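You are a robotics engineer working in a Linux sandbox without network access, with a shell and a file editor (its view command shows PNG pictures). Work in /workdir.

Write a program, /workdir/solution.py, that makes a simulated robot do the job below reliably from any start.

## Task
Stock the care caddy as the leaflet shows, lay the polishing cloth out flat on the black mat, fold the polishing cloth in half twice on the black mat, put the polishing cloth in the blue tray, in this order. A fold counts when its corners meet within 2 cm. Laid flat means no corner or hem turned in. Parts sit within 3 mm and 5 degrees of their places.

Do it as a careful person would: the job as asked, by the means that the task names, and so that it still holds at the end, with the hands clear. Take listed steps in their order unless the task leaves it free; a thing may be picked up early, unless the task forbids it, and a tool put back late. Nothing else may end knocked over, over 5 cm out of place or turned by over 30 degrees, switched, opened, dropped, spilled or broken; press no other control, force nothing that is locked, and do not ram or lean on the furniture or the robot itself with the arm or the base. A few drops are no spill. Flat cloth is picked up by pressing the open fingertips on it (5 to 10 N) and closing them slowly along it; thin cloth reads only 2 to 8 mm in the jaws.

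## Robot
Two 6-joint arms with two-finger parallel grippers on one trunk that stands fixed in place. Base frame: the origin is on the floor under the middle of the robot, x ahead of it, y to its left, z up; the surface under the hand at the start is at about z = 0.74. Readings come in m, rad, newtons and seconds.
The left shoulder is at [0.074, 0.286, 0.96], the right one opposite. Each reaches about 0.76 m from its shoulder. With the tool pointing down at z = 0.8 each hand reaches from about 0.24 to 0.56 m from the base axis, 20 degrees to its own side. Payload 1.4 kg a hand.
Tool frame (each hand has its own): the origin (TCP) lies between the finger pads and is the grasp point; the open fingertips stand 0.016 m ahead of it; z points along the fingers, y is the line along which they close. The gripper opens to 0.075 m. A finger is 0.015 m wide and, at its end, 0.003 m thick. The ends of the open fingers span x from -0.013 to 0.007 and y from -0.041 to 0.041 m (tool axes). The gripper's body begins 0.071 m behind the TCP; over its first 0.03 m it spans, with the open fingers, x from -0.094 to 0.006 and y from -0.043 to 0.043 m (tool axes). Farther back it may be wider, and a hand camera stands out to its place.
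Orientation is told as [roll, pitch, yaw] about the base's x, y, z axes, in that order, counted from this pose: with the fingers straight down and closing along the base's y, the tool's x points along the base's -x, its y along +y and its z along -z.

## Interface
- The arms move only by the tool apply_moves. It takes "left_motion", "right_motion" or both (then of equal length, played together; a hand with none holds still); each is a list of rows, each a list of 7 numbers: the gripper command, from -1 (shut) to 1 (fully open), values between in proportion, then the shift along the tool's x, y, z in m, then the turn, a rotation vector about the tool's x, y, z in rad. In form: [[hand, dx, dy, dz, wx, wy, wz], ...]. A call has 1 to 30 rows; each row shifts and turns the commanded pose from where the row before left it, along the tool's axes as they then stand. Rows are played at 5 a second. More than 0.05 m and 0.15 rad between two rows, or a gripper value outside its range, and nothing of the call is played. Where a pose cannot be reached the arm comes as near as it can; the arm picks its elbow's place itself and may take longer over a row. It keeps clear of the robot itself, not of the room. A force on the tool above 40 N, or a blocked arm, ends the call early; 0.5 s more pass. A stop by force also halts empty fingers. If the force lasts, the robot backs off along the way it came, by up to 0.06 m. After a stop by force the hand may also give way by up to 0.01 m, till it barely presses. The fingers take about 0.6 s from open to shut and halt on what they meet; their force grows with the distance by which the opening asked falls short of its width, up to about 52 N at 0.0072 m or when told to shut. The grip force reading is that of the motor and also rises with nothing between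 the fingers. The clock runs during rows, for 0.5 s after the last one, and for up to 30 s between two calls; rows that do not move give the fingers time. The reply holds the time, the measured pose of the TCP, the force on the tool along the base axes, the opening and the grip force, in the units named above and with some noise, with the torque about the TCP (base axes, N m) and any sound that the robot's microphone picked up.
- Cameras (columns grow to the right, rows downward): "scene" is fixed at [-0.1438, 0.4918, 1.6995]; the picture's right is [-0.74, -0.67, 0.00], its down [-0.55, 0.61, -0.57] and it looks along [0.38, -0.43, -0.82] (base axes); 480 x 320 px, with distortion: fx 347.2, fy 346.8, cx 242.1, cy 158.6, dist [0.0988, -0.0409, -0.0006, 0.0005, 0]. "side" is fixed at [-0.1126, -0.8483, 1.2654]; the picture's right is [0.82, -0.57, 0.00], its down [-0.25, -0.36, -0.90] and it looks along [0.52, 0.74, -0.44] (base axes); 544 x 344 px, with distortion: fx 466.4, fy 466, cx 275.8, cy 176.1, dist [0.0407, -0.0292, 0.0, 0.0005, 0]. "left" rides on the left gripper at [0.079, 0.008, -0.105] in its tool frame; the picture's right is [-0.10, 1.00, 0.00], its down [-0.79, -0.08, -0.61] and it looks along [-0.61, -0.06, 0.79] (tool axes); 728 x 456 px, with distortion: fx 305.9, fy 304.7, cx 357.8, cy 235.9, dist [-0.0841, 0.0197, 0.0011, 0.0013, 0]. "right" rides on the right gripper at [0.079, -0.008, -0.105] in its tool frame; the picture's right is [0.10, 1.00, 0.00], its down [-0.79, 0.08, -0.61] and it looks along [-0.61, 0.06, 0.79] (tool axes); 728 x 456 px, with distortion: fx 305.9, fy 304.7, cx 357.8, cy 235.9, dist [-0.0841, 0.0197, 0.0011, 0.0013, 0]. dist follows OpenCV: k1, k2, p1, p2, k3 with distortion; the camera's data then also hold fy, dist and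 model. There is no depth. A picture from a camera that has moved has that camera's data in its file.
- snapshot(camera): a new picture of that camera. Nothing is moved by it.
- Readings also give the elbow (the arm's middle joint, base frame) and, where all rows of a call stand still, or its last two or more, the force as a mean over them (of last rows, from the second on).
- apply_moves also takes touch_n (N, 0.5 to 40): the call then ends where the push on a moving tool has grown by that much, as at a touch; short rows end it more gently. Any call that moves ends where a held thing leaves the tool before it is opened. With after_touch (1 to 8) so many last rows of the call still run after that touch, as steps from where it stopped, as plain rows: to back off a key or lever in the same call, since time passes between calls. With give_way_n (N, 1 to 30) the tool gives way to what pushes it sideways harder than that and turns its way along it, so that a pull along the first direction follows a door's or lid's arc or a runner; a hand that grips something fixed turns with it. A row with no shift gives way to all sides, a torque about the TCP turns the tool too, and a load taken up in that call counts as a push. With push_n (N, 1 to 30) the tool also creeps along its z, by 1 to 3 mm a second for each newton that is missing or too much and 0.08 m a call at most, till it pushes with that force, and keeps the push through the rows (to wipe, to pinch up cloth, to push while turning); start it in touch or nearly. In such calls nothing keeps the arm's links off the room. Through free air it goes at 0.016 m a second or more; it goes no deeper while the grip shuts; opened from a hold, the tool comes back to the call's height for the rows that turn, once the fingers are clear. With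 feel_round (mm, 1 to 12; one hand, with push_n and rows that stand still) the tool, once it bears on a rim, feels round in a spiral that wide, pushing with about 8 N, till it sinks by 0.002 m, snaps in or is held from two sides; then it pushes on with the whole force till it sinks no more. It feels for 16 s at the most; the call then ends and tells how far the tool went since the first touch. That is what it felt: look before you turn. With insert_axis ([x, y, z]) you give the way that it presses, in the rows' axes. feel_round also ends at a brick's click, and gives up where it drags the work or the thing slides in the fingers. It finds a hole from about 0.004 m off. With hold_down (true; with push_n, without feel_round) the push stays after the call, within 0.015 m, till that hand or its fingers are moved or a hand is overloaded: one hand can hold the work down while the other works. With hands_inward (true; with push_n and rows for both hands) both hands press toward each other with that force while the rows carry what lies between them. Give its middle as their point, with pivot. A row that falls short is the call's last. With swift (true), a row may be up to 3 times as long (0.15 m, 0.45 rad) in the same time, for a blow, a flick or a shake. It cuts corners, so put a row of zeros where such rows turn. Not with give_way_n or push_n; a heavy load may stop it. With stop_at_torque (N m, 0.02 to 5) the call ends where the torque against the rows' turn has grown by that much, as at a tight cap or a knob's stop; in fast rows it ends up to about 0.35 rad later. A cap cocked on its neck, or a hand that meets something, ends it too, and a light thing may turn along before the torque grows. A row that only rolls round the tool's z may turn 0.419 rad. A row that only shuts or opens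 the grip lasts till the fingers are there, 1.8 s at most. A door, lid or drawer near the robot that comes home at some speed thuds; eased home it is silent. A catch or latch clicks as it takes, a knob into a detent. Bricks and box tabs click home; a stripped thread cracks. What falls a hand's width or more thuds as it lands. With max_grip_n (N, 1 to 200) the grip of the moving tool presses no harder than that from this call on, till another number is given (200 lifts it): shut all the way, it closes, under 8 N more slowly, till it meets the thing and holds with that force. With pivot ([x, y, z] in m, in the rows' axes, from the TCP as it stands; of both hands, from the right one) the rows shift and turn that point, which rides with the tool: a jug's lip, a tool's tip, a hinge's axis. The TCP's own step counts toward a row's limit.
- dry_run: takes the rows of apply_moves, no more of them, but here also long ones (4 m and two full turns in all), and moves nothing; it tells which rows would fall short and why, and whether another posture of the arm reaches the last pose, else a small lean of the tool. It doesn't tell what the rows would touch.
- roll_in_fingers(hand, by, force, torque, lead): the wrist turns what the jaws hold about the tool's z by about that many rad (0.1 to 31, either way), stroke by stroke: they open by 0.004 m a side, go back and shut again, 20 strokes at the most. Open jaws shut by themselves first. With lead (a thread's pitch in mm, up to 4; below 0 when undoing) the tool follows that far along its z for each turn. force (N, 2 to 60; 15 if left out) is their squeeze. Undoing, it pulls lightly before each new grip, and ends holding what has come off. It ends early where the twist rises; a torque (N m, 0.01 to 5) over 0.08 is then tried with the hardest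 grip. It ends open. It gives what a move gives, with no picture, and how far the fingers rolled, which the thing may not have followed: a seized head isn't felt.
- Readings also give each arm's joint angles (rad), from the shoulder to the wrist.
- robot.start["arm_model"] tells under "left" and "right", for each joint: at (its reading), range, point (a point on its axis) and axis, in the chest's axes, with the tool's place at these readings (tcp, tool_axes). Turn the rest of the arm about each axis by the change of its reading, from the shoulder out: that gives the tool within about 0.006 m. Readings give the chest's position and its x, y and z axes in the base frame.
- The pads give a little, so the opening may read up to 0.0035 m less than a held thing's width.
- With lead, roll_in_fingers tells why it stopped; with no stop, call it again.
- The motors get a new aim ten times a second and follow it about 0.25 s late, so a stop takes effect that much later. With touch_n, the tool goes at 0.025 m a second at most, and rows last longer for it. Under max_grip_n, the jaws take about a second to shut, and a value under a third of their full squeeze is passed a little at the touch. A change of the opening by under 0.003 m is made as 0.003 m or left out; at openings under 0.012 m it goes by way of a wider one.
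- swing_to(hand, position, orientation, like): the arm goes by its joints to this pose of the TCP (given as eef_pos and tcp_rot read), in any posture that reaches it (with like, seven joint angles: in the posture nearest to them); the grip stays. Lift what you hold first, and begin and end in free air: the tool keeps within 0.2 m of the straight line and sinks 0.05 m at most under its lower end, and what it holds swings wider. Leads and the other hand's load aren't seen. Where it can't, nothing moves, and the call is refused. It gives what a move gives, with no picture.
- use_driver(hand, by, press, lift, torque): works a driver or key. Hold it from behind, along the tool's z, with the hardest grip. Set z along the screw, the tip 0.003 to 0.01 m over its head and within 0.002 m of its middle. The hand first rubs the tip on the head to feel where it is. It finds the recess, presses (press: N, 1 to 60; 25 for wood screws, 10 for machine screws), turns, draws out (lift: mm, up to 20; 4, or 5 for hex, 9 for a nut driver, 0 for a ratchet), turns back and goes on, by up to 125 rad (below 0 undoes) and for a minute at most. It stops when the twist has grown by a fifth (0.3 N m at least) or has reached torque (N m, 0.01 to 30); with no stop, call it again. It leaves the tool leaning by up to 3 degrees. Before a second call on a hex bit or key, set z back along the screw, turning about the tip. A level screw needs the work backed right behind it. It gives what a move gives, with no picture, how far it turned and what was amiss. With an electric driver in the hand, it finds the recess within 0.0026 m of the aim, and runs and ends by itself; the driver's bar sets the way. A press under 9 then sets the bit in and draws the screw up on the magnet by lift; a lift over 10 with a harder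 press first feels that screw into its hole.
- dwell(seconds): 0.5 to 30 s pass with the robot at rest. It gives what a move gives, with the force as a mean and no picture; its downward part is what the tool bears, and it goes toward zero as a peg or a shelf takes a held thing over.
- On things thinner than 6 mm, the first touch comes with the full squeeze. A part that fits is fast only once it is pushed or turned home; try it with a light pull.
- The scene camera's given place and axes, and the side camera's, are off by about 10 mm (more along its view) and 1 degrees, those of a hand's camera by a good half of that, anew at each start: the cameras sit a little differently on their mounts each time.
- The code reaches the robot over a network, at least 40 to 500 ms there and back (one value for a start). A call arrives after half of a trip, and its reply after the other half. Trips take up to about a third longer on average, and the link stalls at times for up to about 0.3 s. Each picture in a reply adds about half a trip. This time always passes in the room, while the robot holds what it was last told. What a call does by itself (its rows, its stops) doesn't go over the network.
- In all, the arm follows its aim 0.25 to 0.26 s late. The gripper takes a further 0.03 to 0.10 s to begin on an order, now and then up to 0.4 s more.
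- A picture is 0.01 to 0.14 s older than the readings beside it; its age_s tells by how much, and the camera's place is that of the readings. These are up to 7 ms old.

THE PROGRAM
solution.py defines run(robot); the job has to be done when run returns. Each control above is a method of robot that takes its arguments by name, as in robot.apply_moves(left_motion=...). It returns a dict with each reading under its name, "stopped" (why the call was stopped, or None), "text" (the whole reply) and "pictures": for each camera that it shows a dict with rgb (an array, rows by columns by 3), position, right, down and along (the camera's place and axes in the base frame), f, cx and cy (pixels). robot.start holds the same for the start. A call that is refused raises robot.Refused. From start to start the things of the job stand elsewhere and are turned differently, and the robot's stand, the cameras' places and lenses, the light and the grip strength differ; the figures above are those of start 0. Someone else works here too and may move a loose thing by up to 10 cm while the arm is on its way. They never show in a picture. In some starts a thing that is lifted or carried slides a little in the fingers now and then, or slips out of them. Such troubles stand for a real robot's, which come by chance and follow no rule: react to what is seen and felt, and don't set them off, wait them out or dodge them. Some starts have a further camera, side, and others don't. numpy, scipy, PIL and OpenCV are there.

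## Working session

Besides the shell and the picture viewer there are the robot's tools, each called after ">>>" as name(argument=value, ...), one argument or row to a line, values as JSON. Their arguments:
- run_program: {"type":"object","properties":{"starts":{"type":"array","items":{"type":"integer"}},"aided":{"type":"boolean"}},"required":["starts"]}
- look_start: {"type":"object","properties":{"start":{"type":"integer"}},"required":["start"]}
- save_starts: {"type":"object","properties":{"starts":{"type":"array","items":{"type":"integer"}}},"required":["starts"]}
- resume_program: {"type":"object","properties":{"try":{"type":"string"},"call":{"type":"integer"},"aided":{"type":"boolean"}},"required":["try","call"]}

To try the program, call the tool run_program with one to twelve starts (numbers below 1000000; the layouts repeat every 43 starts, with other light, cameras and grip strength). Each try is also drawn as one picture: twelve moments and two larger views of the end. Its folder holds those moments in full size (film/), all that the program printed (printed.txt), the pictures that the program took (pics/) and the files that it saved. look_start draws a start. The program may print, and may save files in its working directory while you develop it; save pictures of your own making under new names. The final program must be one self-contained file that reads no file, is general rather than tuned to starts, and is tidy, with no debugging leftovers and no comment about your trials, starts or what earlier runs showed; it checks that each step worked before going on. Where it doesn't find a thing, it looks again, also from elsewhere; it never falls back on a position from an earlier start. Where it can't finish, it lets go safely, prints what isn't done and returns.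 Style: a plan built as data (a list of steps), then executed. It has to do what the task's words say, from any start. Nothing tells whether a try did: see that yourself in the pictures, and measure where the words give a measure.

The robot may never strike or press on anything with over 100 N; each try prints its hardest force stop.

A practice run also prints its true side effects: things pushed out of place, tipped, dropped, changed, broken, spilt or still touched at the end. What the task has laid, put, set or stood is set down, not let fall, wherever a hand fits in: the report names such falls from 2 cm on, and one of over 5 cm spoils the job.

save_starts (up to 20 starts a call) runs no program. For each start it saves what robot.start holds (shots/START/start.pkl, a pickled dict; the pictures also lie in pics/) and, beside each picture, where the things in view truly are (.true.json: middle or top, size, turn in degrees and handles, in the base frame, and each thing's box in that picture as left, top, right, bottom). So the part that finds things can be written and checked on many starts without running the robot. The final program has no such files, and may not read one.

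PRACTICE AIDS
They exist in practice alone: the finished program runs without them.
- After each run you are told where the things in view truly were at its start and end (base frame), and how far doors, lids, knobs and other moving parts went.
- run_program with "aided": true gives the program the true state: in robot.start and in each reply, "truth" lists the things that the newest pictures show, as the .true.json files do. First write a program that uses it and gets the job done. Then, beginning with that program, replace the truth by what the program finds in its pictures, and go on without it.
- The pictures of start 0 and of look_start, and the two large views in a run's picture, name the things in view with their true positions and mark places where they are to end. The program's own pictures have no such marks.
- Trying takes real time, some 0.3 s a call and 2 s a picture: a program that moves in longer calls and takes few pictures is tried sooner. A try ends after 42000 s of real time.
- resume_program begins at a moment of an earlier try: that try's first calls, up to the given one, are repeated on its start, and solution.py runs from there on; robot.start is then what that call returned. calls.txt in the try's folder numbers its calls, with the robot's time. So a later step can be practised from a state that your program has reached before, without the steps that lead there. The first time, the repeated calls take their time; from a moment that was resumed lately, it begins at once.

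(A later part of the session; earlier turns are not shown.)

```bash
cd /workdir; cat dev/hooks.py dev/x_dev.py dev/x_s.py dev/x_h.py dev/x_v.py src/m_plan.py
```

```text
# ---------------- development hooks ----------------
import pickle, time, os, sys, traceback
np.set_printoptions(precision=3, suppress=True, linewidth=200)
_LOG = open('log.txt', 'w')
_STATE = dict(calls=0, truth={}, t0=time.time(), shots=0, t=0, label='G', was='')
def say(*a):
    print(f"[{_STATE['calls']} t{_STATE['t']} r{time.time()-_STATE['t0']:.0f}]", *a, file=_LOG, flush=True)
def TR(name='polishing cloth'):
    return _STATE['truth'].get(name)
class Spy:
    def __init__(self, robot):
        self._r = robot; self.start = robot.start; self.Refused = robot.Refused
        _STATE['truth'].update({t['name']: t for t in robot.start.get('truth', [])})
    def __getattr__(self, name):
        f = getattr(self._r, name)
        def call(**kw):
            r = f(**kw); _STATE['calls'] += 1; _STATE['t'] = r.get('t', _STATE['t'])
            _STATE['truth'].update({t['name']: t for t in r.get('truth', [])})
            odd = {k: v for k, v in r.items() if k not in ('text', 'truth', 'pictures', 't', 'taken') and not k.startswith(('left_', 'right_', 'chest')) and 'joints allow' not in k and k != 'stops so far' and v is not None}
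            if odd and name != 'dry_run': say('   note', name, {k: v for k, v in kw.items() if 'motion' not in k}, str(odd)[:330])
            if name == 'dry_run' and 'short' in r['text']: print(_STATE['calls'], 'DRY', {k: v for k, v in odd.items()}, file=_CALLS, flush=True)
            return r
        return call
    def __getstate__(self): return dict(start=self.start)
    def __setstate__(self, d): self.__dict__.update(d); self._r = None
_look = Cell.look
def _spy_look(self, side, *a, **k):
    v = _look(self, side, *a, **k); _STATE['shots'] += 1
    os.makedirs('views', exist_ok=True)
    v.name = f"{_STATE['calls']:03d}_{side}"
    d = {k: x for k, x in v.__dict__.items() if k not in ('images', 'hidden', 'rgb')}
    d['png'] = cv2.imencode('.png', v.rgb)[1]; d['hid'] = np.packbits(v.hidden); d['truth'] = dict(_STATE['truth']); d['tag'] = _STATE.get('tag')
    d['tools'] = {s: self.pose(s) for s in SIDES}; d['widths'] = {s: self.hands[s].width for s in SIDES}; d['mat'] = None if self.mat is None else self.mat.place
    pickle.dump(d, open(f'views/{v.name}.pkl', 'wb'))
    return v
Cell.look = _spy_look
def tag(t): _STATE['tag'] = t
_CALLS = open('calls.log', 'w')
_take = Rig.take
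def _spy_take(self, reply):
    r = _take(self, reply); c = _STATE.get('cell')
    if c: print(_STATE['calls'], _STATE['t'], sys._getframe(2).f_code.co_name, *[f"{s[0]} tips {((c.tips(s) - MAT_Z*UP)*1000).round().astype(int).tolist()} aim {((h.aim - h.pose)[:3, 3]*1000).round().astype(int).tolist()} F {h.force.round(1).tolist()} w {h.width*1000:.1f} tilt {c.pose(s)[2, 1]*1000:.0f} |".replace(', ', ',') for s, h in self.hands.items()], file=_CALLS, flush=True)
    return r
Rig.take = _spy_take
_cell = Cell.__init__
def _spy_cell(self, robot): _cell(self, robot); _STATE['cell'] = self
Cell.__init__ = _spy_cell

I = lambda v: str((np.array(v)*1000).round().astype(int).tolist()).replace(' ', '')
def corners(): return np.array(TR()['own_corners'])
def label(g):
    if not isinstance(g, Grasp) or not TR(): return g if not isinstance(g, Grasp) else '?'
    d = np.linalg.norm((corners() - g.tip)[:, :2], axis=1); return f"{np.argmin(d)}{'' if np.sort(d)[1] > 0.035 else '+'}" if d.min() < 0.022 else '-'
def short_trace(): return ' | '.join(l.strip()[-70:] for l in traceback.format_exc().splitlines() if ('File' in l and 'solution' in l) or 'Error' in l)[-500:]
def state(h, t):
    if h.quad is None: return
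    k = corners(); D = np.linalg.norm(k[:, None]-k[None], axis=2); f, q = h.seen, h.quad; more = ''
    if f.area > 0.06 or t[0] != 'S':
        ids = [int(np.argmin(np.linalg.norm(k-p, axis=1))) for p in q.corners]
        more = f"sides {I(q.sides)} fill {q.fill:.3f} dent {I(q.dent)} yaw {math.degrees(q.yaw):.0f} "
        if t[0] == 'S': more += f"off {I((q.middle-h.best_place())[:2])} miss {I(q.missing)} blunt {I(q.blunt)} true {I([(k[i]-p)@w for i, p, w in zip(ids, q.corners, q.inwards)])} z {I(k[ids, 2]-0.744)}"
        else: more += f"box {I(q.box)} mat {int(h.on_mat())} " + (f"at {I(k - np.r_[k.mean(0)[:2], MAT_Z])} MAX {D.max()*1000:.0f} xy {np.linalg.norm((k[:, None]-k[None])[..., :2], axis=2).max()*1000:.0f}" if D.max() < 0.12 else "MEET " + str({f'{i}{j}': int(D[i, j]*1000) for i in range(4) for j in range(i) if D[i, j] < 0.12}).replace(' ', '').replace("'", '') + f" z {I(k[:, 2] - MAT_Z)}")
        if t[0] == 'T': more += f" tray {I(np.abs(h.in_tray_axes(f.outline)).max(0))} mid {I(h.in_tray_axes(f.middle))} top {TR()['top_z']}"
    say('STATE', t, f"open {TR()['lies_open']} area {f.area:.4f}", more); checkpoint(h.cell, h)
def checkpoint(c, h=None):
    os.makedirs('ck', exist_ok=True)
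    st = {k: v for k, v in c.rig.robot.start.items() if k != 'pictures'}
    if not os.path.exists('ck/start.pkl'): pickle.dump(dict(st, pictures={s: c.rig.robot.start['pictures'][s] for s in SIDES}), open('ck/start.pkl', 'wb'))
    more = dict(things={n: (type(t).__name__, t.__dict__) for n, t in c.room.things.items()}, tray=c.tray.place, caddy=c.caddy.place)
    k = _STATE['stocking']; more['loose'] = [p.name for p in k.loose]; more['poses'] = {p.name: v for p, v in k.poses.items()}
    pickle.dump(dict(hands={s: {k: v for k, v in h.__dict__.items() if k != 'arm'} for s, h in c.hands.items()}, errors={s: a.errors for s, a in c.arms.items()},
                     sightings=pickle.dumps([]), mat=c.mat.place, truth=dict(_STATE['truth']), calls=_STATE['calls'], **more), open(f"ck/{_STATE['calls']}.pkl", 'wb'))
def parts_by_truth(c):
    for p in PARTS:
        if TR(p.name): c.room.things[p.name] = p.post(standing(at_height(TR(p.name)['centre'], TR(p.name)['foot_top_z'][0])))
_KINDS = {'lay the': 'S', 'find the polishing': 'S', 'fold the polishing cloth in half again': 'G', 'fold the': 'F', 'put the': 'T'}
def kind(step): return next((v for k, v in _KINDS.items() if step.name.startswith(k)), None)
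def begin(step):
    _STATE['n'] = _STATE.get('n', -1) + (kind(step) is not None); _STATE['label'] = f"{kind(step)}{_STATE['n']}" if kind(step) else ''
    tag(('over ' if step.name.startswith('find the pol') else 'do ') + _STATE['label'] if kind(step) else 'survey' if step.name.startswith('find') else 'stock')
def tag(t): _STATE['tag'] = 'over ' + _STATE['label'] if t == 'over' else t
def after(step):
    if kind(step) and TR(): state(_STATE['cloth'], _STATE['label'])
    elif not kind(step) and _STATE['cell'].caddy is not None: checkpoint(_STATE['cell'])
_WORDS = next((l.split()[1:] for l in open('/workdir/dev/resume.txt') if l.strip() and l.split()[0] == os.path.basename(os.getcwd())[:3]), [])
def first_step(plan):
    c, h, k = _STATE['cell'], plan[6].actions[0][1].__self__, plan[1].put_down.__self__; _STATE.update(cloth=h, stocking=k)
    if _WORDS == ['cloth']:
        tag('survey'); c.survey(); parts_by_truth(c); return 6
    if not _WORDS: return 0
    d = pickle.load(open(f'/workdir/runs/{_WORDS[0]}/ck/{_WORDS[1]}.pkl', 'rb'))
    for s in SIDES: 'probe' in _WORDS[2] or c.hands[s].__dict__.update(d['hands'][s]); c.arms[s].errors = d['errors'][s]
    c.mat, c.tray, c.caddy = Mat(d['mat']), Tray(d['tray']), Caddy(d['caddy']); _STATE['truth'] = d['truth']; _STATE['calls'] = d['calls']
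    for n, (cls, x) in d['things'].items(): t = globals()[cls].__new__(globals()[cls]); t.__dict__.update(x); c.room.things[n] = t
    if 'loose' in d: k.loose = [p for p in PARTS if p.name in d['loose']]; k.poses = {p: d['poses'][p.name] for p in PARTS if p.name in d['poses']}
    def look(t='S'): _STATE['label'] = t + 'r'; tag('over'); h.find_in_tray() if t == 'T' else h.find(); state(h, t + 'r'); tag('do')
    def upto(n): del plan[n:]
    for n in ' '.join(_WORDS[2:]).split(';'):
        try: result = eval(n, dict(globals(), c=c, h=h, k=k, look=look, plan=plan, upto=upto))
        except Exception: say('ERROR', short_trace()); result = None
    return result if type(result) is int else len(plan)
def probe(h, places):
    c = h.cell; x, y, _ = h.middle
    c.travel({side: c.stance(side, [max(x - 0.06, 0.27), y + hand.sign * 0.21, 1.06], -hand.sign * 0.9) for side, hand in h.hands.items()}, dict.fromkeys(SIDES, OPEN_WIDTH), rest=1)
    class Done(Exception): pass
    def stop(poses, *a): raise Done(str({s: (round(math.degrees(heading(p[:3, 1]))) - 90, round(math.degrees(math.acos(-p[2, 2])))) for s, p in poses.items()}))
    h.hover = stop
    for dx, dy, yaw in places:
        q = h.quad = Quad.__new__(Quad); q.yaw = math.radians(yaw); q.middle = h.best_place() + [dx, dy, 0.003]
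        q.corners = q.middle + 0.2 * level(q.yaw + np.radians([-135, -45, 45, 135]))
        try: h.fold_once()
        except Done as e: say('ok', dx, dy, yaw, e)
        except Hindered as e: say('no', dx, dy, yaw)
def spans(h, track, point):
    """true distances from a point to the corners on its right and on its left, upper layer first"""
    k = corners(); o = k - point; inw = track.grasp.inward; aside = o @ np.cross(UP, inw); near = o @ inw < (0.2 if _STATE['label'][0] == 'G' else 0.09)
    return [sorted((round(1000*math.hypot(*o[i, :2])), i) for i in range(4) if near[i] and s*aside[i] > 0) for s in (-1, 1)]
def brief(x): return ' '.join('/'.join(f'{d}({i})' for d, i in sorted(side, key=lambda t: t[1])) for side in x)
def aimed(h, track, right, left, out):
    if TR(): say('   aim', track.side[0], I([right, left, np.nan_to_num(out)]), 'true from aim', brief(spans(h, track, tips_of(track.poses[0]))))
    _STATE['was'] = _STATE['tag'] if not _STATE['tag'].startswith('st') else _STATE['was']; tag('st ' + _STATE['label'] + track.side[0])
def pinched(h, track, right, left, off):
    tips = h.cell.tips(track.side); tag(_STATE['was']) if track.side == 'right' or _STATE['label'][0] == 'G' else None
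    say('   GOT', track.side[0], I([right, left]), f'off {off*1000:.1f} w {h.hands[track.side].width*1000:.1f} tips {((tips - tips_of(track.poses[0])) @ np.cross(UP, track.grasp.inward))*1000:.1f}',
        *(['true', brief(spans(h, track, tips)), 'z', I(corners()[:, 2] - MAT_Z)] if TR() else []))
def stage(h, side, name):
    if not TR(): return
    t = _STATE['tag']; tag('st ' + name); h.cell.look(side); tag(t); k = corners(); o = h.cell.tips(side)
    say('   ST', name, *[f'{i}:' + I(k[i] - o) for i in range(4)], 'w', I([h.hands[s].width for s in SIDES]))
_run = run
def run(robot):
    robot = Spy(robot)
    if len(_WORDS) > 1: robot.start = pickle.load(open(f'/workdir/runs/{_WORDS[0]}/ck/start.pkl', 'rb'))
    try: _run(robot)
    except Exception: say('CRASH', short_trace())
    say('END')
def slanted(h, side, point, yaw, width, want=0.0, roll=0.0, rolls=(0, -10, 10, -20, 20, -30, 30), skip=()):
    """poses with the tips at a point closing across yaw, sorted by how far they lean; roll>0 tips the top of the hand outward"""
    sign = h.hands[side].sign
    g = np.array(list(itertools.product(range(-25, 61, 5), rolls)), float); r = np.radians(g + [0, roll])
    poses = with_tips_at(point, rot(yaw*UP) @ rot(np.outer(-sign*r[:, 1], [1, 0, 0])) @ tool_axes(0*r[:, 0], r[:, 0]))
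    ok = h.cell.room_at(side, poses, width) > 0.003
    cost = (g[:, 0] - want)**2 + 3*g[:, 1]**2
    return [(cost[i], poses[i], (int(g[i, 0]), int(g[i, 1] + roll))) for i in np.argsort(cost) if ok[i]]
def duo(h, points, yaws, width, **k):
    c = h.cell; found = [[(cost, p, c.bulk_at(s, [p], width), n) for cost, p, n in slanted(h, s, points[s], yaws[s], width, **k)[:14]] for s in SIDES]
    for l, r in sorted(itertools.product(*found), key=lambda pair: pair[0][0] + pair[1][0]):
        if between(l[2], r[2]).min() > 0.008: _STATE.setdefault('pairs', []).append((l[3], r[3])); return dict(left=l[1], right=r[1])
    raise Hindered(f'no pair {[I(p) for p in points.values()]} {[len(f) for f in found]}')
def pairs(): return ' '.join('%d,%d/%d,%d' % (*a, *b) for a, b in _STATE.pop('pairs', []))
def f1_plan(h, far, way, middle, yaw, half=0.1245, W=0.045):
    near = other_side(far); sg = {far: 1, near: -1}
    both = lambda p, y, w, half=half, **k: duo(h, {s: p + sg[s]*half*level(y) for s in SIDES}, dict.fromkeys(SIDES, y), w, **k)
    first = both(middle, yaw, W + 0.005, rolls=(0,))
    end = np.array([np.clip(0.43, h.middle[0] - 0.033, h.middle[0] + 0.035), np.clip(0.07*way, h.middle[1] + min(0.04*way, 0.15*way), h.middle[1] + max(0.04*way, 0.15*way)), MAT_Z])
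    st = [(middle + [(end[0] - middle[0])*s, 0, z], yaw*(1 - s)) for z, s in ((0.07, 0.3), (0.13, 0.7), (0.18, 1))] + [(end + [0, -way*b, z], 0.0) for b, z in h.FIRST_LAYING]
    return [first] + [both(p, y, 0.01, half + 0.003) for p, y in st]
def tilted(h, side, point, yaw, width, most=62, level_only=False):
    """poses with the tips at a point, tilted from fingers-down at this yaw, least tilt first"""
    g = np.array([(t, d) for t in range(0, most, 5) for d in ((0, 180) if level_only else range(0, 360, 20)) if t or not d], float); r = np.radians(g)
    poses = with_tips_at(point, rot(r[:, :1]*level(yaw + r[:, 1] - math.pi/2)) @ tool_axes(yaw))
    ok = h.cell.room_at(side, poses, width) > 0.003
    return g[ok], poses[ok]
def duo2(h, points, yaws, widths, weights=(1, 1), level_only=(False, False), margin=0.008):
    c = h.cell; (gl, pl), (gr, pr) = [tilted(h, s, points[s], yaws[s], widths[s], level_only=lo) for s, lo in zip(SIDES, level_only)]
    if len(gl) and len(gr):
        bl, br = c.bulk_at('left', pl, widths['left']), c.bulk_at('right', pr, widths['right'])
        cost = weights[0]*gl[:, None, 0]**2 + weights[1]*gr[None, :, 0]**2; order = np.argsort(cost, axis=None)
        for k in range(0, len(order), 200):
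            i, j = np.unravel_index(order[k:k + 200], cost.shape)
            ok = between((bl[0][:, i], bl[1]), (br[0][:, j], br[1])).min(0) > margin
            if ok.any():
                i, j = i[ok][0], j[ok][0]; _STATE.setdefault('pairs', []).append((gl[i], gr[j])); return dict(left=pl[i], right=pr[j])
    raise Hindered(f'no pair {[I(p) for p in points.values()]} {len(gl)} {len(gr)}')
def nose(h, side, corner, inward, yaw, W, depth, F, pose=None, lift=0.02):
    cell = h.cell; point = at_height(corner + depth*inward, MAT_Z)
    if pose is None:
        pose = with_tips_at(point, tool_axes(yaw, h.on_table(side, point, [yaw], W)[0])); h.hover({side: pose}, W, 0.07)
    else: cell.travel({side: cell.above(side, pose, 0.07)}, {side: W}, rest=1)
    k0 = corners(); i = np.argsort(np.linalg.norm(k0 - corner, axis=1))[:2]; isk = np.linalg.norm(k0[i[0]] - corner) < 0.04
    seen = k0[i].mean(0) if isk else corner
    pose = shifted(pose, (seen + depth*inward - tips_of(pose))*[1, 1, 0])
    h.pinch({side: pose}, W, F, lift); cell.look(side); k = corners(); o = cell.tips(side); B = np.array([inward, np.cross(UP, inward), UP])
    say('   nose', side[0], 'lean', round(math.degrees(math.acos(-pose[2, 2]))), *(['before', *[I(B @ (k0[j] - tips_of(pose))) for j in i], 'held', *[I(B @ (k[j] - o)) for j in i]] if isk else []), f'w {h.hands[side].width*1000:.1f}')
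    return pose, i
def s1(h, e=-1, W=62, depth=22, F=7.0, yn=90, drag=40, high=125, stop=0, over=0, op=30, Wn=45):
    cell, quad = h.cell, h.quad; R = math.radians; W /= 1000; depth /= 1000; Wn /= 1000
    A, B = ('left', 'right') if e < 0 else ('right', 'left'); a, b = (1, 0) if e < 0 else (2, 3); out = np.array([0, e, 0.0])
    pl, top = nose(h, A, quad.corners[a], quad.inwards[a], heading(-quad.inwards[a]), W, depth, F)
    yaws = {A: heading(-quad.inwards[a]), B: quad.yaw - e*R(yn)}; near = at_height(quad.corners[b] + depth*quad.inwards[b], MAT_Z); far = tips_of(pl)
    both = duo2(h, {A: far + 0.025*UP, B: near}, yaws, {A: 0.005, B: Wn}, level_only=(e > 0, e < 0), margin=0.012); say('  ', pairs())
    cell.move({A: both[A]}, speed=0.08, persist=True)
    pr, _ = nose(h, B, quad.corners[b], quad.inwards[b], None, Wn, depth, F, both[B])
    if stop == 1: return
    near = tips_of(pr); half = apart(far, near)/2; mid = (far + near)/2; yaw = heading(far - near); bottom = [j for j in range(4) if j not in top]
    def at(p, y=0.0): return duo2(h, {A: p + half*level(y), B: p - half*level(y)}, {s: v + y - yaw for s, v in yaws.items()}, dict.fromkeys(SIDES, 0.005), margin=0.012)
    def go(ps): h.carry({s: [p[s] for p in ps] for s in SIDES}); say('  ', pairs())
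    def off(y, z): return -y/1000*out + z/1000*UP
    yh = e*np.clip(0.1, e*h.middle[1] + 0.05, e*h.middle[1] + 0.17); top0 = np.array([mid[0], yh, MAT_Z])
    go([at(mid + s*(top0 - mid) + z*UP, yaw*(1 - s)) for s, z in ((0.3, 0.08), (0.7, 0.18), (1, 0.29))]); stage(h, B, 'hang')
    go([at(top0 + off(y, z)) for y, z in ((5, 255), (20, 235), (60, 200), (150, high + 10), (150 + drag, high))]); stage(h, B, 'half')
    if stop == 2: return
    def target():
        k = corners(); return at_height(k[bottom].mean(0) + rot(-yaw*UP) @ (depth*quad.inwards[a]) - half*level(0) + over/1000*out, MAT_Z)
    go([at(target() + off(y, z)) for y, z in ((125, high), (85, 95), (45, 58))]); stage(h, B, 'back')
    go([at(target() + off(y, z)) for y, z in ((15, 28), (0, 14))]); stage(h, B, 'placed')
    cell.set_grips(dict.fromkeys(SIDES, grip_for(op/1000)), 4); h.lift_off(SIDES)
def second(h, side, pose, corner, inward, W, depth, F):
    cell = h.cell; cell.travel({side: cell.above(side, pose, 0.06)}, {side: W}, rest=1); tag('st over ' + side[0])
    tip = h.close_up(side, corner).outermost(corner, -inward, 0.06); say('   tip', None if tip is None else I(tip - corner))
    if tip is not None: pose = shifted(pose, (tip + (depth - 0.003)*inward - tips_of(pose))*[1, 1, 0])
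    h.pinch({side: pose}, W, F, 0.02); say(f'   second w {h.hands[side].width*1000:.1f}'); return pose
def s2(h, e=-1, W=55, depth=20, F=7.0, yn=45, high=105, over=0, op=30, Wn=50, turn=(90, 60), two=True, wipe=0, tilt=0):
    cell, quad = h.cell, h.quad; R = math.radians; W /= 1000; depth /= 1000; Wn /= 1000
    A, B = ('left', 'right') if e < 0 else ('right', 'left'); a, b = (1, 0) if e < 0 else (2, 3); out = e*level(quad.yaw + math.pi/2); ahead = level(quad.yaw)
    pl, top = nose(h, A, quad.corners[a], quad.inwards[a], heading(-quad.inwards[a]), W, depth, F, lift=0.012)
    yaws = {A: heading(-quad.inwards[a]), B: quad.yaw - e*R(yn)}; near = at_height(quad.corners[b] + depth*quad.inwards[b], MAT_Z); far = tips_of(pl)
    both = duo2(h, {A: far + 0.018*UP, B: near}, yaws, {A: 0.005, B: Wn}, level_only=(e > 0, e < 0), margin=0.012); say('  ', pairs())
    cell.move({A: both[A]}, speed=0.08, persist=True)
    near = tips_of(second(h, B, both[B], quad.corners[b], quad.inwards[b], Wn, depth, F))
    span = apart(far, near); bottom = [j for j in range(4) if j not in top]; turns = {A: -e*R(turn[0]), B: e*R(turn[1])}
    def target():
        k = corners(); return at_height(k[bottom].mean(0) + depth*quad.inwards[3 - a] - over/1000*out, MAT_Z)
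    def at(s, z, share):
        p = far + s*(target() - far) + z/1000*UP
        return duo2(h, {A: p, B: p - span*ahead}, {k: v + share*turns[k] for k, v in yaws.items()}, dict.fromkeys(SIDES, 0.005), margin=0.012)
    def go(ps): h.carry({s: [p[s] for p in ps] for s in SIDES}); say('  ', pairs())
    go([at(0.12, 50, 0.1), at(0.3, 0.85*high, 0.3), at(0.5, high, 0.5)]); stage(h, B, 'top')
    go([at(0.7, 0.85*high, 0.75), at(0.88, 55, 1)]); stage(h, B, 'back')
    go([at(0.97, 28, 1), at(1, 14, 1)]); stage(h, B, 'placed')
    cell.set_grips(dict.fromkeys(SIDES, grip_for(op/1000)), 4)
    if wipe: cell.shift({s: -wipe/1000*out for s in SIDES}, speed=0.06)
    h.lift_off(SIDES)
P1 = [(5, 255), (20, 235), (60, 200), (150, 135), (190, 125)]
P2 = [(3, 255), (10, 240), (60, 232), (110, 190), (190, 125)]
P3 = [(0, 250), (15, 225), (60, 180), (125, 130)]
def s3(h, e=-1, W=55, depth=20, F=7.0, yn=45, lays=(P1,), over=0, op=30, Wn=55, span=112, fold='near', lift=290, first=True):
    cell, quad = h.cell, h.quad; R = math.radians; W /= 1000; depth /= 1000; Wn /= 1000; half = span/2000
    A, B = ('left', 'right') if e < 0 else ('right', 'left'); a, b = (1, 0) if e < 0 else (2, 3); out = np.array([0, e, 0.0])
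    k = corners(); order = np.argsort(-(k @ out)); top, bottom = order[:2], order[2:]
    pl, _ = nose(h, A, quad.corners[a], quad.inwards[a], heading(-quad.inwards[a]), W, depth, F, lift=0.008)
    yaws = {A: heading(-quad.inwards[a]), B: quad.yaw - e*R(yn)}; near = at_height(quad.corners[b] + depth*quad.inwards[b] + 0.015*level(quad.yaw), MAT_Z); far = tips_of(pl)
    both = duo2(h, {A: far + 0.016*UP, B: near}, yaws, {A: 0.005, B: Wn}, level_only=(e > 0, e < 0), margin=0.012); say('  ', pairs())
    cell.move({A: both[A]}, speed=0.08, persist=True)
    near = tips_of(second(h, B, both[B], quad.corners[b], quad.inwards[b], Wn, depth, F))
    mid = (far + near)/2; yaw = quad.yaw
    def at(p, y=0.0): return duo2(h, {A: p + half*level(y), B: p - half*level(y)}, {s: v + y - yaw for s, v in yaws.items()}, dict.fromkeys(SIDES, 0.005), margin=0.012)
    def go(ps): h.carry({s: [p[s] for p in ps] for s in SIDES}); pairs()
    def off(y, z): return -y/1000*out + z/1000*UP
    def sep(t, look=True):
        if look: tag('st ' + t); cell.look(B)
        else: cell.look(A)
        k = corners(); say('   ', t, 'bottom', I((k[bottom[0]] - k[bottom[1]])*[1, e, 1]), 'top', I((k[top[0]] - k[top[1]])*[1, e, 1]), 'bottom-A', I((k[bottom].mean(0) - cell.tips(A))*[1, e, 1]), 'top-A', I((k[top].mean(0) - cell.tips(A))*[1, e, 1]), 'span', I(apart(cell.tips(A), cell.tips(B))))
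    yh = e*np.clip(0.1, e*h.middle[1] + 0.05, e*h.middle[1] + 0.17); top0 = np.array([max(mid[0], h.middle[0] - 0.08), yh, MAT_Z])
    go([at(mid + s*(top0 - mid) + z*UP, yaw*(1 - s)) for s, z in ((0.1, 0.035), (0.3, 0.08), (0.7, 0.18))])
    for n, lay in enumerate(lays):
        go([at(top0 + off(40*(n > 0), 230)), at(top0 + off(0, lift))]); sep('hang', n == 0)
        go([at(top0 + off(y, z)) for y, z in lay]); sep('half')
    def target():
        k = corners(); return at_height(k[bottom].mean(0) - (k[top].mean(0) - cell.tips(A)) - half*level(0) + over/1000*out, MAT_Z)
    go([at(target() + off(y, z)) for y, z in ((125, 125), (85, 95), (45, 58))]); sep('back', False)
    go([at(target() + off(y, z)) for y, z in ((15, 28), (0, 14))]); sep('placed')
    cell.set_grips(dict.fromkeys(SIDES, grip_for(op/1000)), 4); h.lift_off(SIDES)
def iron(h, F=6.0, inset=8, fold='near'):
    q = h.quad; ends = dict(right=q.corners[0], left=q.corners[3]) if fold == 'near' else dict(right=q.corners[1], left=q.corners[2])
    ins = inset/1000*level(q.yaw)*(1 if fold == 'near' else -1); mid = (ends['left'] + ends['right'])/2
    def side_view(t): tag('st ' + t); h.cell.look_at('right', ends['right'], 0.09, 0.075, 1.2); say('   top', I(TR()['top_z'] - MAT_Z))
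    side_view('before')
    for s in SIDES:
        o = other_side(s); way = unit(ends[s] - mid); P = lambda p: at_height(p + ins, MAT_Z)
        h.slide(h.pick(h.teams({s: h.strokes(s, P(mid + 0.005*way), P(ends[s] - 0.008*way), q.yaw), o: h.strokes(o, P(ends[o] + 0.012*way), P(ends[o] + 0.0119*way), q.yaw)}), 0.0), F)
    side_view('after')
class Late(BaseException): pass
_begin = begin
def begin(step):
    if time.time() - _STATE['t0'] > LIMIT: raise Late()
    _begin(step)
def once(step, action, mishaps):
    begin(step)
    try: action()
    except mishaps as m: say('MISHAP', m, short_trace() if not isinstance(m, Trouble) else ''); step.put_down()
    tag('over'); step.look(); after(step)
def cycles(robot):
    cell = Cell(robot); plan, mishaps = make_plan(cell), (Trouble, robot.Refused, ValueError, IndexError)
    first_step(plan); h = _STATE['cloth']; start = int(os.getcwd().split('start')[-1])
    try:
        carry_out(plan[6], mishaps); n = 0
        while time.time() - _STATE['t0'] < AGAIN or n == 0:
            if not carry_out(plan[7], mishaps): break
            if not carry_out(plan[8], mishaps): say('F1 FAILED'); continue
            second(h, plan, mishaps, start, n); n += 1
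    except Late: say('LATE')
_run = cycles
LIMIT, AGAIN = 3300, 1900
def second(h, plan, mishaps, start, n):
    h.RIDGE_FIRST = (STARTS.index(start) + n) % 2 == 0
    once(plan[9], h.fold_again, mishaps); say('   quartered', h.is_quartered())
    if h.is_bundle():
        once(plan[9], h.square_up, mishaps); say('   quartered', h.is_quartered())
    if h.is_bundle(): carry_out(plan[10], mishaps)
STARTS = [0, 3, 4, 5, 6, 8, 9, 10, 12, 14, 16, 31]


def always():
    return True


@dataclasses.dataclass
class Step:
    """A step of the job. Each try does the first of its actions whose condition holds, and then looks."""

    name: str
    actions: list
    done: Callable
    tries: int
    look: Callable = always
    put_down: Callable = always
    fall_back: "Step" = None


def make_plan(cell):
    stocking, cloth = Stocking(cell), Folding(cell)
    flat = Step("lay the polishing cloth out flat on the black mat", [(always, cloth.spread)],
                cloth.is_flat, 32, cloth.find, cloth.put_down)
    return [
        Step("find the black mat, the care caddy and the blue tray", [(always, cell.survey)], lambda: cell.caddy is not None, 2),
        *[Step(f"stand the {part.name} in its hole in the care caddy", [(always, partial(stocking.stock, part))],
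               partial(stocking.has_stocked, part), 9, put_down=stocking.put_down) for part in PARTS],
        Step("find the polishing cloth", [(always, cloth.find)], lambda: cloth.quad is not None, 2),
        flat,
        Step("fold the polishing cloth in half", [(cloth.is_flat, cloth.fold_once)],
             cloth.is_halved, 2, cloth.find, cloth.put_down, flat),
        Step("fold the polishing cloth in half again", [(cloth.is_halved, cloth.fold_again), (cloth.is_bundle, cloth.square_up)],
             cloth.is_quartered, 4, cloth.find, cloth.put_down, flat),
        Step("put the polishing cloth in the blue tray", [(cloth.is_over_tray, cloth.centre_in_tray), (cloth.is_bundle, cloth.put_away)],
             cloth.is_in_tray, 4, cloth.find_in_tray, cloth.put_down, flat),
        Step("draw the hands clear", [(always, cell.withdraw)], cell.is_withdrawn, 2),
    ]


def carry_out(step, mishaps):
    """Tries a step till it is seen to be done; true if it is."""
    for _ in range(step.tries):
        action = next((action for applies, action in step.actions if applies()), None)
        if step.done() or action is None:
            break
        begin(step)
        try:
            action()
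        except mishaps as mishap:
            print(f"{step.name}: {mishap}"); say('MISHAP', mishap, short_trace() if not isinstance(mishap, Trouble) else '')
            step.put_down()
        tag('over'); step.look(); after(step)
    return step.done()


def run(robot):
    cell = Cell(robot)
    plan, mishaps = make_plan(cell), (Trouble, robot.Refused, ValueError, IndexError)
    index, fresh_starts = first_step(plan), 4
    try:
        while index < len(plan):
            step = plan[index]
            if carry_out(step, mishaps):
                index += 1
            elif step.fall_back and fresh_starts:
                index, fresh_starts = plan.index(step.fall_back), fresh_starts - 1; say('FALL BACK')
            else:
                raise Trouble("a step could not be finished")
    except mishaps as mishap:
        print(f"Stopped, since {mishap}. Not done: " + "; ".join(step.name for step in plan[index:-1])); say('STOPPED', mishap, short_trace())
        with contextlib.suppress(*mishaps):
            plan[index].put_down()
            cell.withdraw()
```

```bash
cd /workdir; cat src/k_spreading.py; sed -n 1,110p src/a_base.py
```

```text
class Spreading(ClothHands):
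    """Laying the cloth out flat: hanging it up and laying it down till it is open, then seeing to its corners."""

    SIDE_LENGTH, HANG = 0.283, 0.265
    CORNER_HANDS = ("right", "right", "left", "left")

    def __init__(self, cell):
        super().__init__(cell)
        self.luck = np.random.default_rng(0)
        self.spent, self.tried, self.areas, self.passed = [], [], [], set()

    def best_place(self):
        """Where on the mat the middle of the open cloth is easiest to reach."""
        return np.clip([0.42, 0.0, MAT_Z], self.middle - [0.028, 0.02, 0], self.middle + [0.028, 0.02, 0])

    def doubtful(self, quad):
        """The corners that may be turned in."""
        return [i for i in np.argsort(-quad.blunt) if quad.missing[i] > 0.018 or i not in self.passed and max(quad.blunt[i], 0.6 * quad.missing[i]) > 0.0055]

    def is_flat(self):
        quad = self.quad
        return (self.seen.area > 0.078 and self.on_mat() and not self.doubtful(quad) and quad.sides.min() > 0.274 and quad.dent < 0.009
                and abs(quad.yaw) < 0.25 and apart(quad.middle, self.best_place()) < 0.05)

    def grasp(self, tip):
        return Grasp(self.on_ground(tip.point + self.DEPTH * tip.inward), tip.inward, tip.point)

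    def aim(self, side, tip):
        """How far a close picture shows a tip of the cloth from where it was seen."""
        cloth = self.close_up(side, tip)
        if np.min(np.linalg.norm((cloth.outline - tip)[:, :2], axis=1), initial=1) > 0.022:
            raise Hindered("the cloth is not where it was seen")
        return min([(near.point - tip) * [1, 1, 0] for near in cloth.tips() if apart(near.point, tip) < 0.025], key=np.linalg.norm, default=0.0)

    def take(self, team):
        """Pinches with each hand, and once more with one that missed."""
        self.hover({track.side: track.poses[0] for track in team}, self.WIDTH)
        for deeper in (0.0, 0.008):
            held = self.pinch({track.side: shifted(track.poses[0], self.aim(track.side, track.grasp.tip) + deeper * track.grasp.inward)
                               for track in team})
            team = [track for track in team if track.side not in held]
            if not team:
                return
            self.cell.move({track.side: self.cell.above(track.side, track.poses[0], 0.065) for track in team},
                           {track.side: grip_for(self.WIDTH) for track in team}, rest=2)
        raise Hindered("the cloth did not come up in the fingers")

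    def stretch(self):
        """Draws the hands apart till the cloth is taut between them; returns their distance."""
        def spread():
            return apart(self.cell.tips("left"), self.cell.tips("right"))

        asked = spread()
        while asked < 0.44 and all(self.holds(side) for side in SIDES):
            stopped = self.cell.shift({side: [0, hand.sign * 0.012, 0] for side, hand in self.hands.items()}, speed=0.1)
            asked += 0.024
            pull = (self.hands["right"].force[1] - self.hands["left"].force[1]) / 2
            if stopped or (asked - spread() > 0.015 and pull > 2.3) or asked - spread() > 0.035:
                return spread() - 0.006 - 0.002 * max(pull - 2, 0)
        return spread()

    @staticmethod
    def descent(start, end, hang):
        """Points from which a hanging cloth lands with its tail at start, and is drawn out and dragged on to end."""
        along, length = unit((end - start) * [1, 1, 0]), apart(start, end)
        profile = [(0.0, 1.08), (0.04, 0.92), (0.2, 0.76), (0.55, 0.5), (0.88, 0.25), (1.04, 0.13)]
        points = [at_height(start + min(run * hang, length - 0.03) * along, MAT_Z + rise * hang) for run, rise in profile]
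        return points + [at_height(end - 0.008 * along, MAT_Z + 0.018), end]

    def laying(self, side, width, way):
        """One hand's stations as both lay down a cloth held this wide, away from the robot (way 1) or toward it."""
        end = self.best_place() + [0.125 * way, self.hands[side].sign * width / 2, 0.001]
        start = np.array([max(self.middle[0] - 0.26, 0.215) if way > 0 else self.middle[0] + 0.2, *end[1:]])
        return [(point, 1.0) for point in self.descent(start, end, self.HANG)]

    def hanging_teams(self, pair, width):
        """Teams that take the cloth by a left and a right place, turn it square and lay it down as it trails."""
        edge, low = pair[0].point - pair[1].point, (pair[0].point + pair[1].point) / 2
        swing = wrap(math.pi / 2 - heading(edge))
        options = [self.options(side, grasp.point, heading(grasp.inward))[:9] for side, grasp in zip(SIDES, pair)]
        trailing = np.cross(unit(edge), self.seen.middle - low)[2]
        teams = []
        for way in (1, -1) if abs(swing) < 2.1 else ():
            tracks = {}
            for side, grasp, choices in zip(SIDES, pair, options):
                sign, laying = self.hands[side].sign, self.laying(side, width, way)
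                top = np.array([min(laying[0][0][0], 0.55), self.best_place()[1], 1.07])
                stations = [(at_height(low + share * (top - low), low[2] + share ** 0.6 * (top[2] - low[2]))
                             + sign * (0.5 - 0.04 * share) * rot(share * swing * UP) @ edge, share) for share in (0.15, 0.4, 0.7, 1.0)]
                askew = wrap(heading(grasp.inward) - heading(-sign * edge))
                tracks[side] = [self.track(side, grasp, option, stations + laying, swing + np.clip(askew, -1, 1) - askew) for option in choices]
            teams += [(cost + 0.3 * abs(swing) + np.clip(-60 * way * trailing, 0, 3), team) for cost, team in self.teams(tracks)]
        return teams

    def hang(self, first, second, width):
        """Takes the cloth up taut between both hands, and lays it down on the mat."""
        cell = self.cell
        team = self.pick([team for pair in ((first, second), (second, first)) for team in self.hanging_teams(pair, width) if team[0] < 3.5])
        yield
        self.take(team)
        self.carry({track.side: track.poses[1:5] for track in team}, 0.2)
        width, way = self.stretch(), np.sign(team[0].poses[-1][0, 3] - self.middle[0])
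        poses = {track.side: self.along(track.side, self.laying(track.side, width, way), heading(track.poses[0][:3, 1]) - math.pi / 2 + track.turn, 0, 0)
                 for track in team}
        if None in poses.values() or not cell.can(poses, 0.0):
            poses = {track.side: track.poses[5:] for track in team}
        self.carry(poses, 0.15)
        self.spent = [cell.tips(side) for side in SIDES]
        self.let_go({track.side: track.inward() for track in team})

    def drape(self, grasp, hang=0.37):
        """Hangs the cloth from one place and draws it out across the mat."""
        teams = []
        for side in SIDES:
            options, tracks = self.options(side, grasp.point, heading(grasp.inward))[:4], []
            for direction in np.radians([-90, -115, -70, 90, 115, 70]):
                along, turn = level(direction), wrap(direction + math.pi - heading(grasp.inward))
                end = self.middle + 0.004 * UP + 0.4 * hang * along + [np.clip(0.41 - self.middle[0], -0.05, 0.05), 0, 0]
                descent = self.descent(end - 1.2 * hang * along, end, hang)
                tail = np.array([at_height(point, MAT_Z + 0.01) for point in descent[:3]])
                snags = sum(thing.distance(tail).min() < 0.03 for thing in self.cell.room.things.values())
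                stations = [(at_height(grasp.point + share * (descent[0] - grasp.point), grasp.point[2] + share ** 0.5 * hang), share)
                            for share in (0.1, 0.35, 0.65)] + [(point, 1.0) for point in descent]
                tracks += [self.track(side, grasp, (cost + (1.1 - part) * abs(turn) + snags + abs(along[0]) / 2, yaw, lean), stations, part * turn)
                           for cost, yaw, lean in options for part in (1.0, 0.5)]
            teams += self.teams({side: tracks})
        track, = self.pick(teams)
        yield
        self.take([track])
        self.carry({track.side: track.poses[1:]}, 0.2)
        self.spent = []
        self.let_go({track.side: track.inward()})

    def beside(self, tip):
        """A grasp some way along the longer straight edge that runs from a tip, or None if it has no such edge."""
        run, way = max((self.seen.straight_run(tip.index, way), way) for way in (-1, 1))
        index = tip.index + way * min(run - 12, 110)
        inward = np.cross(UP, unit(self.seen.at(index + 10) - self.seen.at(index - 10)))
        return Grasp(self.on_ground(self.seen.at(index) + 0.016 * inward), unit(inward + tip.inward), tip.point) if run > 70 else None

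    def liftings(self):
        """Ways to take the cloth up and lay it down again, as (promise, action, its grasps)."""
        cloth = self.seen
        tips = cloth.tips()
        stuck = len(self.areas) > 3 and max(self.areas[-3:]) < min(max(self.areas[:-3]) + 0.003, 0.06)
        rim = [Tip(cloth.at(i), np.cross(UP, unit(cloth.at(i + 15) - cloth.at(i - 15))), i, 0.03) for i in range(0, len(cloth.outline), 90)]
        heaped = self.cell.ground(cloth.middle) < MAT_Z
        found = [((0.6 if stuck else 0.1) * tip.chance * (0.1 if heaped and tip.inward[0] < -0.1 else 1), self.drape, [self.grasp(tip)])
                 for tip in tips + rim]
        for first, second in () if heaped else itertools.combinations(tips, 2):
            length = apart(first.point, second.point)
            if 0.15 < length <= 0.31:
                found.append((cloth.hem_chance(first, second), self.hang, [self.grasp(first), self.grasp(second), 0.24]))
            for end, corner in ((first, second), (second, first)) if length > 0.29 and cloth.area < 0.06 else ():
                if self.beside(corner):
                    found.append((0.4 * corner.chance, self.hang, [self.grasp(end), self.beside(corner), 0.3]))
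        return found

    def freshness(self, grasps):
        """Less than 1 for places at which the cloth was last held, or could not be taken."""
        used = [sum(apart(grasp.point, point) < 0.05 for point in self.spent) for grasp in grasps if isinstance(grasp, Grasp)]
        return 0.8 ** sum(used) * 0.3 ** min(used)

    def pull_corners(self, ends):
        """Presses each hand on a corner and draws it out; ends tells where each lies, its way inward and where it belongs."""
        def team_for(tips, inset=0.018):
            return self.pick(self.teams({side: self.strokes(side, at_height(tips[side] + inset * inward, MAT_Z), at_height(goal + inset * inward, MAT_Z))
                                         for side, (_, inward, goal) in ends.items()}), 0.0)

        self.hover({track.side: track.poses[0] for track in team_for({side: end[0] for side, end in ends.items()})}, 0.05, 0.08)
        self.slide(team_for({side: self.tip_in(self.close_up(side, tip), tip, -inward) for side, (tip, inward, _) in ends.items()}))

    def tauten(self, quad):
        """Draws out both diagonals, and with that moves the cloth toward its best place."""
        off = self.best_place() - quad.middle
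        middle, yaw = quad.middle + off * min(1.0, 0.04 / np.linalg.norm(off)), quad.yaw - np.clip(quad.yaw, -0.2, 0.2)
        outwards = level(yaw + np.radians([-135, -45, 45, 135]))
        goals, tips = middle + (self.SIDE_LENGTH / math.sqrt(2) + 0.006) * outwards, quad.corners
        for diagonal in sorted([(0, 2), (1, 3)], key=lambda pair: apart(*quad.corners[list(pair)])):
            self.pull_corners({self.CORNER_HANDS[i]: (tips[i], -outwards[i], goals[i]) for i in diagonal})
            tips = middle + (quad.corners - quad.middle) @ rot((quad.yaw - yaw) * UP)

    def inspect(self, side, corner, inward):
        """A corner's tip and how blunt it is, as seen from over the cloth, from where one that only stands up looks whole."""
        spot = corner + 0.075 * inward
        poses = [with_tips_at(spot, tool_axes(yaw, lean)) for _, yaw, lean in self.options(side, spot, heading(inward) + math.pi / 2) if level(yaw) @ inward < 0.3]
        track, = self.pick(self.teams({side: [Track(side, Grasp(spot, inward), 0.0, [pose]) for pose in poses]}), OPEN_WIDTH)
        self.hover({side: track.poses[0]}, OPEN_WIDTH, 0.075)
        cloth = self.close_up(side, corner)
        tip = self.tip_in(cloth, corner + 0.01 * inward, -inward, 0.05)
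        edge = cloth.outline[np.linalg.norm(cloth.outline - tip, axis=1) < 0.05]
        say('   blunt', round(1000 * cloth.bluntness(tip, inward), 1))
        return at_height(edge[(edge - tip) @ inward < 0.005].mean(axis=0), MAT_Z), cloth.bluntness(tip, inward)

    def skim(self, side, start, end, inward, rise):
        """Feels for the cloth at start, and passes the shut fingertips to end this high above it."""
        cell, hand = self.cell, self.hands[side]
        track, = self.pick(self.teams({side: self.strokes(side, start, end, heading(inward) + math.pi / 2)}), 0.0)
        self.hover({side: track.poses[0]}, 0.0, 0.035)
        self.touch({side: track.poses[0]}, 3.0)
        height = hand.pose[2, 3] + rise
        cell.shift({side: (rise + 0.003) * UP})
        for share in [0.0] + [1 / 7] * 7:
            cell.shift({side: share * (end - start) + 0.8 * (height - hand.pose[2, 3]) * UP}, speed=0.08)
        self.lift_off([side])

    def turn_out(self, quad, i):
        """Looks closely at a corner, and brushes it open if it is turned over."""
        side, corner, inward = self.CORNER_HANDS[i], at_height(quad.corners[i], MAT_Z), quad.inwards[i]
        for rise in (0.003, 0.0015, None):
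            tip, blunt = self.inspect(side, corner, inward)
            if blunt < 0.0065 and quad.missing[i] < 0.018 or blunt < 0.005:
                return self.passed.add(i)
            if rise:
                self.skim(side, tip + (max(blunt, quad.missing[i]) + 0.022) * inward, tip - (quad.missing[i] + 0.022) * inward, inward, rise)

    def scrape(self, quad, side):
        """Draws one side of the cloth out over the mat's edge and back, which strips out whatever is tucked under it."""
        ends = [i for i in range(4) if self.CORNER_HANDS[i] == side]
        out, hem = np.array([0.0, self.hands[side].sign, 0.0]), quad.corners[ends].mean(axis=0)
        tucked = np.clip(max(1.5 * quad.missing[ends].max(), self.SIDE_LENGTH - quad.sides[1::2].min()), 0.025, 0.06)
        run = MAT_HALF[1] - np.min((quad.corners[ends] - self.middle) @ out) + tucked + 0.012
        self.drag([side], hem - max(tucked + 0.025, run + (hem - self.middle) @ out - MAT_HALF[1] + 0.012) * out, run * out)
        self.drag([other_side(side)], 2 * quad.middle - hem + (run + 0.03) * out, -(run + (quad.middle - self.middle) @ out) * out)

    def remedies(self, quad):
        """What may be done for a nearly flat cloth without lifting it, best first."""
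        if self.seen.area < 0.062 or quad.fill < 0.86 or quad.missing.max() > 0.04 or abs(quad.yaw) > 0.4:
            return []
        turned = self.doubtful(quad)
        sides = sorted(SIDES, key=lambda side: -sum(quad.blunt[i] for i in range(4) if self.CORNER_HANDS[i] == side))
        narrow = quad.sides[1::2].min() < 0.268 and quad.size[0] > 0.265 or quad.dent > 0.009 and quad.sides.min() > 0.268
        hems = [(self.scrape, side) for side in sides if narrow]
        if self.seen.area < 0.072 or quad.sides.min() < 0.24:
            return hems
        corners = [(self.turn_out, i) for i in turned] + [(self.scrape, self.CORNER_HANDS[i]) for i in turned]
        first = corners + [(self.tauten,)] if quad.sides.min() > 0.265 else [(self.tauten,)] + corners
        return first + hems + first

    def dress(self):
        """Does the next of these that has not been tried since the cloth was laid; false if none is left."""
        remedies = self.remedies(self.quad)
        for place, remedy in enumerate(remedies):
            if self.tried.count(remedy) < remedies[:place + 1].count(remedy):
                self.tried.append(remedy)
                say('  act', remedy[0].__name__, remedy[1:])
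                remedy[0](self.quad, *remedy[1:])
                return True
        return False

    def lift(self):
        """Takes the cloth up and lays it down again, in the most promising way that the hands can go."""
        self.areas.append(self.seen.area)
        chosen = sorted(((promise * self.freshness(grasps) * self.luck.uniform(0.8, 1.2), action, grasps)
                         for promise, action, grasps in self.liftings()), key=lambda choice: -choice[0])
        for promise, action, grasps in chosen[:14]:
            moves = action(*grasps)
            try:
                next(moves)
            except Hindered:
                say('  no plan', action.__name__, round(promise, 2)); continue
            say('  act', action.__name__, round(promise, 2), [label(g) for g in grasps])
            self.spent += [grasp.point for grasp in grasps[:2]]
            self.tried, self.passed = [], set()
            return next(moves, None)
        raise Trouble("the polishing cloth lies where the hands cannot take it")

    def spread(self):
        if not self.dress():
            self.lift()
import contextlib
import dataclasses
import itertools
import math
import re
from functools import partial
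from typing import Callable

import cv2
import numpy as np
from scipy import ndimage, signal
from scipy.spatial.transform import Rotation

SIDES = ("left", "right")
TABLE_Z = 0.740
MAT_Z = 0.744
OPEN_WIDTH = 0.075
FINGERTIPS = np.array([0.002, 0.0, 0.016])
FINGERS_DOWN = np.diag([-1.0, 1.0, -1.0])
UP = np.array([0.0, 0.0, 1.0])


def other_side(side):
    return SIDES[1 - SIDES.index(side)]


def rot(vector):
    vector = np.array(vector, float)
    return Rotation.from_rotvec(vector.reshape(-1, 3)).as_matrix().reshape(vector.shape + (3,))


def rotvec(matrix):
    return Rotation.from_matrix(matrix).as_rotvec()


def unit(v):
    v = np.asarray(v, float)
    return v / max(np.linalg.norm(v), 1e-12)


def wrap(angle, period=2 * math.pi):
    return (angle + period / 2) % period - period / 2


def heading(vector):
    vector = np.asarray(vector, float)
    return np.arctan2(vector[..., 1], vector[..., 0])


def level(angle):
    return np.stack([np.cos(angle), np.sin(angle), np.zeros_like(angle)], -1)


def at_height(point, z):
    return np.array([point[0], point[1], z], float)


def apart(a, b):
    """Level distance between two points."""
    return math.hypot(a[0] - b[0], a[1] - b[1])


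def frame(axes, origin):
    pose = np.zeros(np.broadcast_shapes(np.shape(axes)[:-2], np.shape(origin)[:-1]) + (4, 4))
    pose[..., :3, :3], pose[..., :3, 3], pose[..., 3, 3] = axes, origin, 1.0
    return pose


def standing(point):
    return frame(np.eye(3), point)


def inverse(pose):
    return frame(pose[:3, :3].T, -pose[:3, :3].T @ pose[:3, 3])


def apply(pose, points):
    """Points given in a pose's own axes, in the axes that the pose (or each of several) is given in."""
    points = np.asarray(points, float)
    origin = pose[..., :3, 3] if points.ndim == 1 or pose.ndim == 2 else pose[..., None, :3, 3]
    return points @ np.swapaxes(pose[..., :3, :3], -1, -2) + origin


def nudge(six):
    return frame(rot(six[3:]), six[:3])


def shifted(pose, by):
    return frame(pose[..., :3, :3], pose[..., :3, 3] + by)


def raised(pose, by):
    return shifted(pose, by * UP)


def tool_axes(yaw, lean=0.0):
    """Fingers down, turned by yaw, their tips leaning ahead by lean."""
    return rot(np.multiply.outer(yaw, UP)) @ rot(np.multiply.outer(lean, [0, -1, 0])) @ FINGERS_DOWN


def tips_of(pose):
    return apply(pose, FINGERTIPS)


def with_tips_at(point, axes):
    return frame(axes, point - axes @ FINGERTIPS)


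def blend(a, b, share):
    turn = rot(np.multiply.outer(share, rotvec(a[:3, :3].T @ b[:3, :3])))
```

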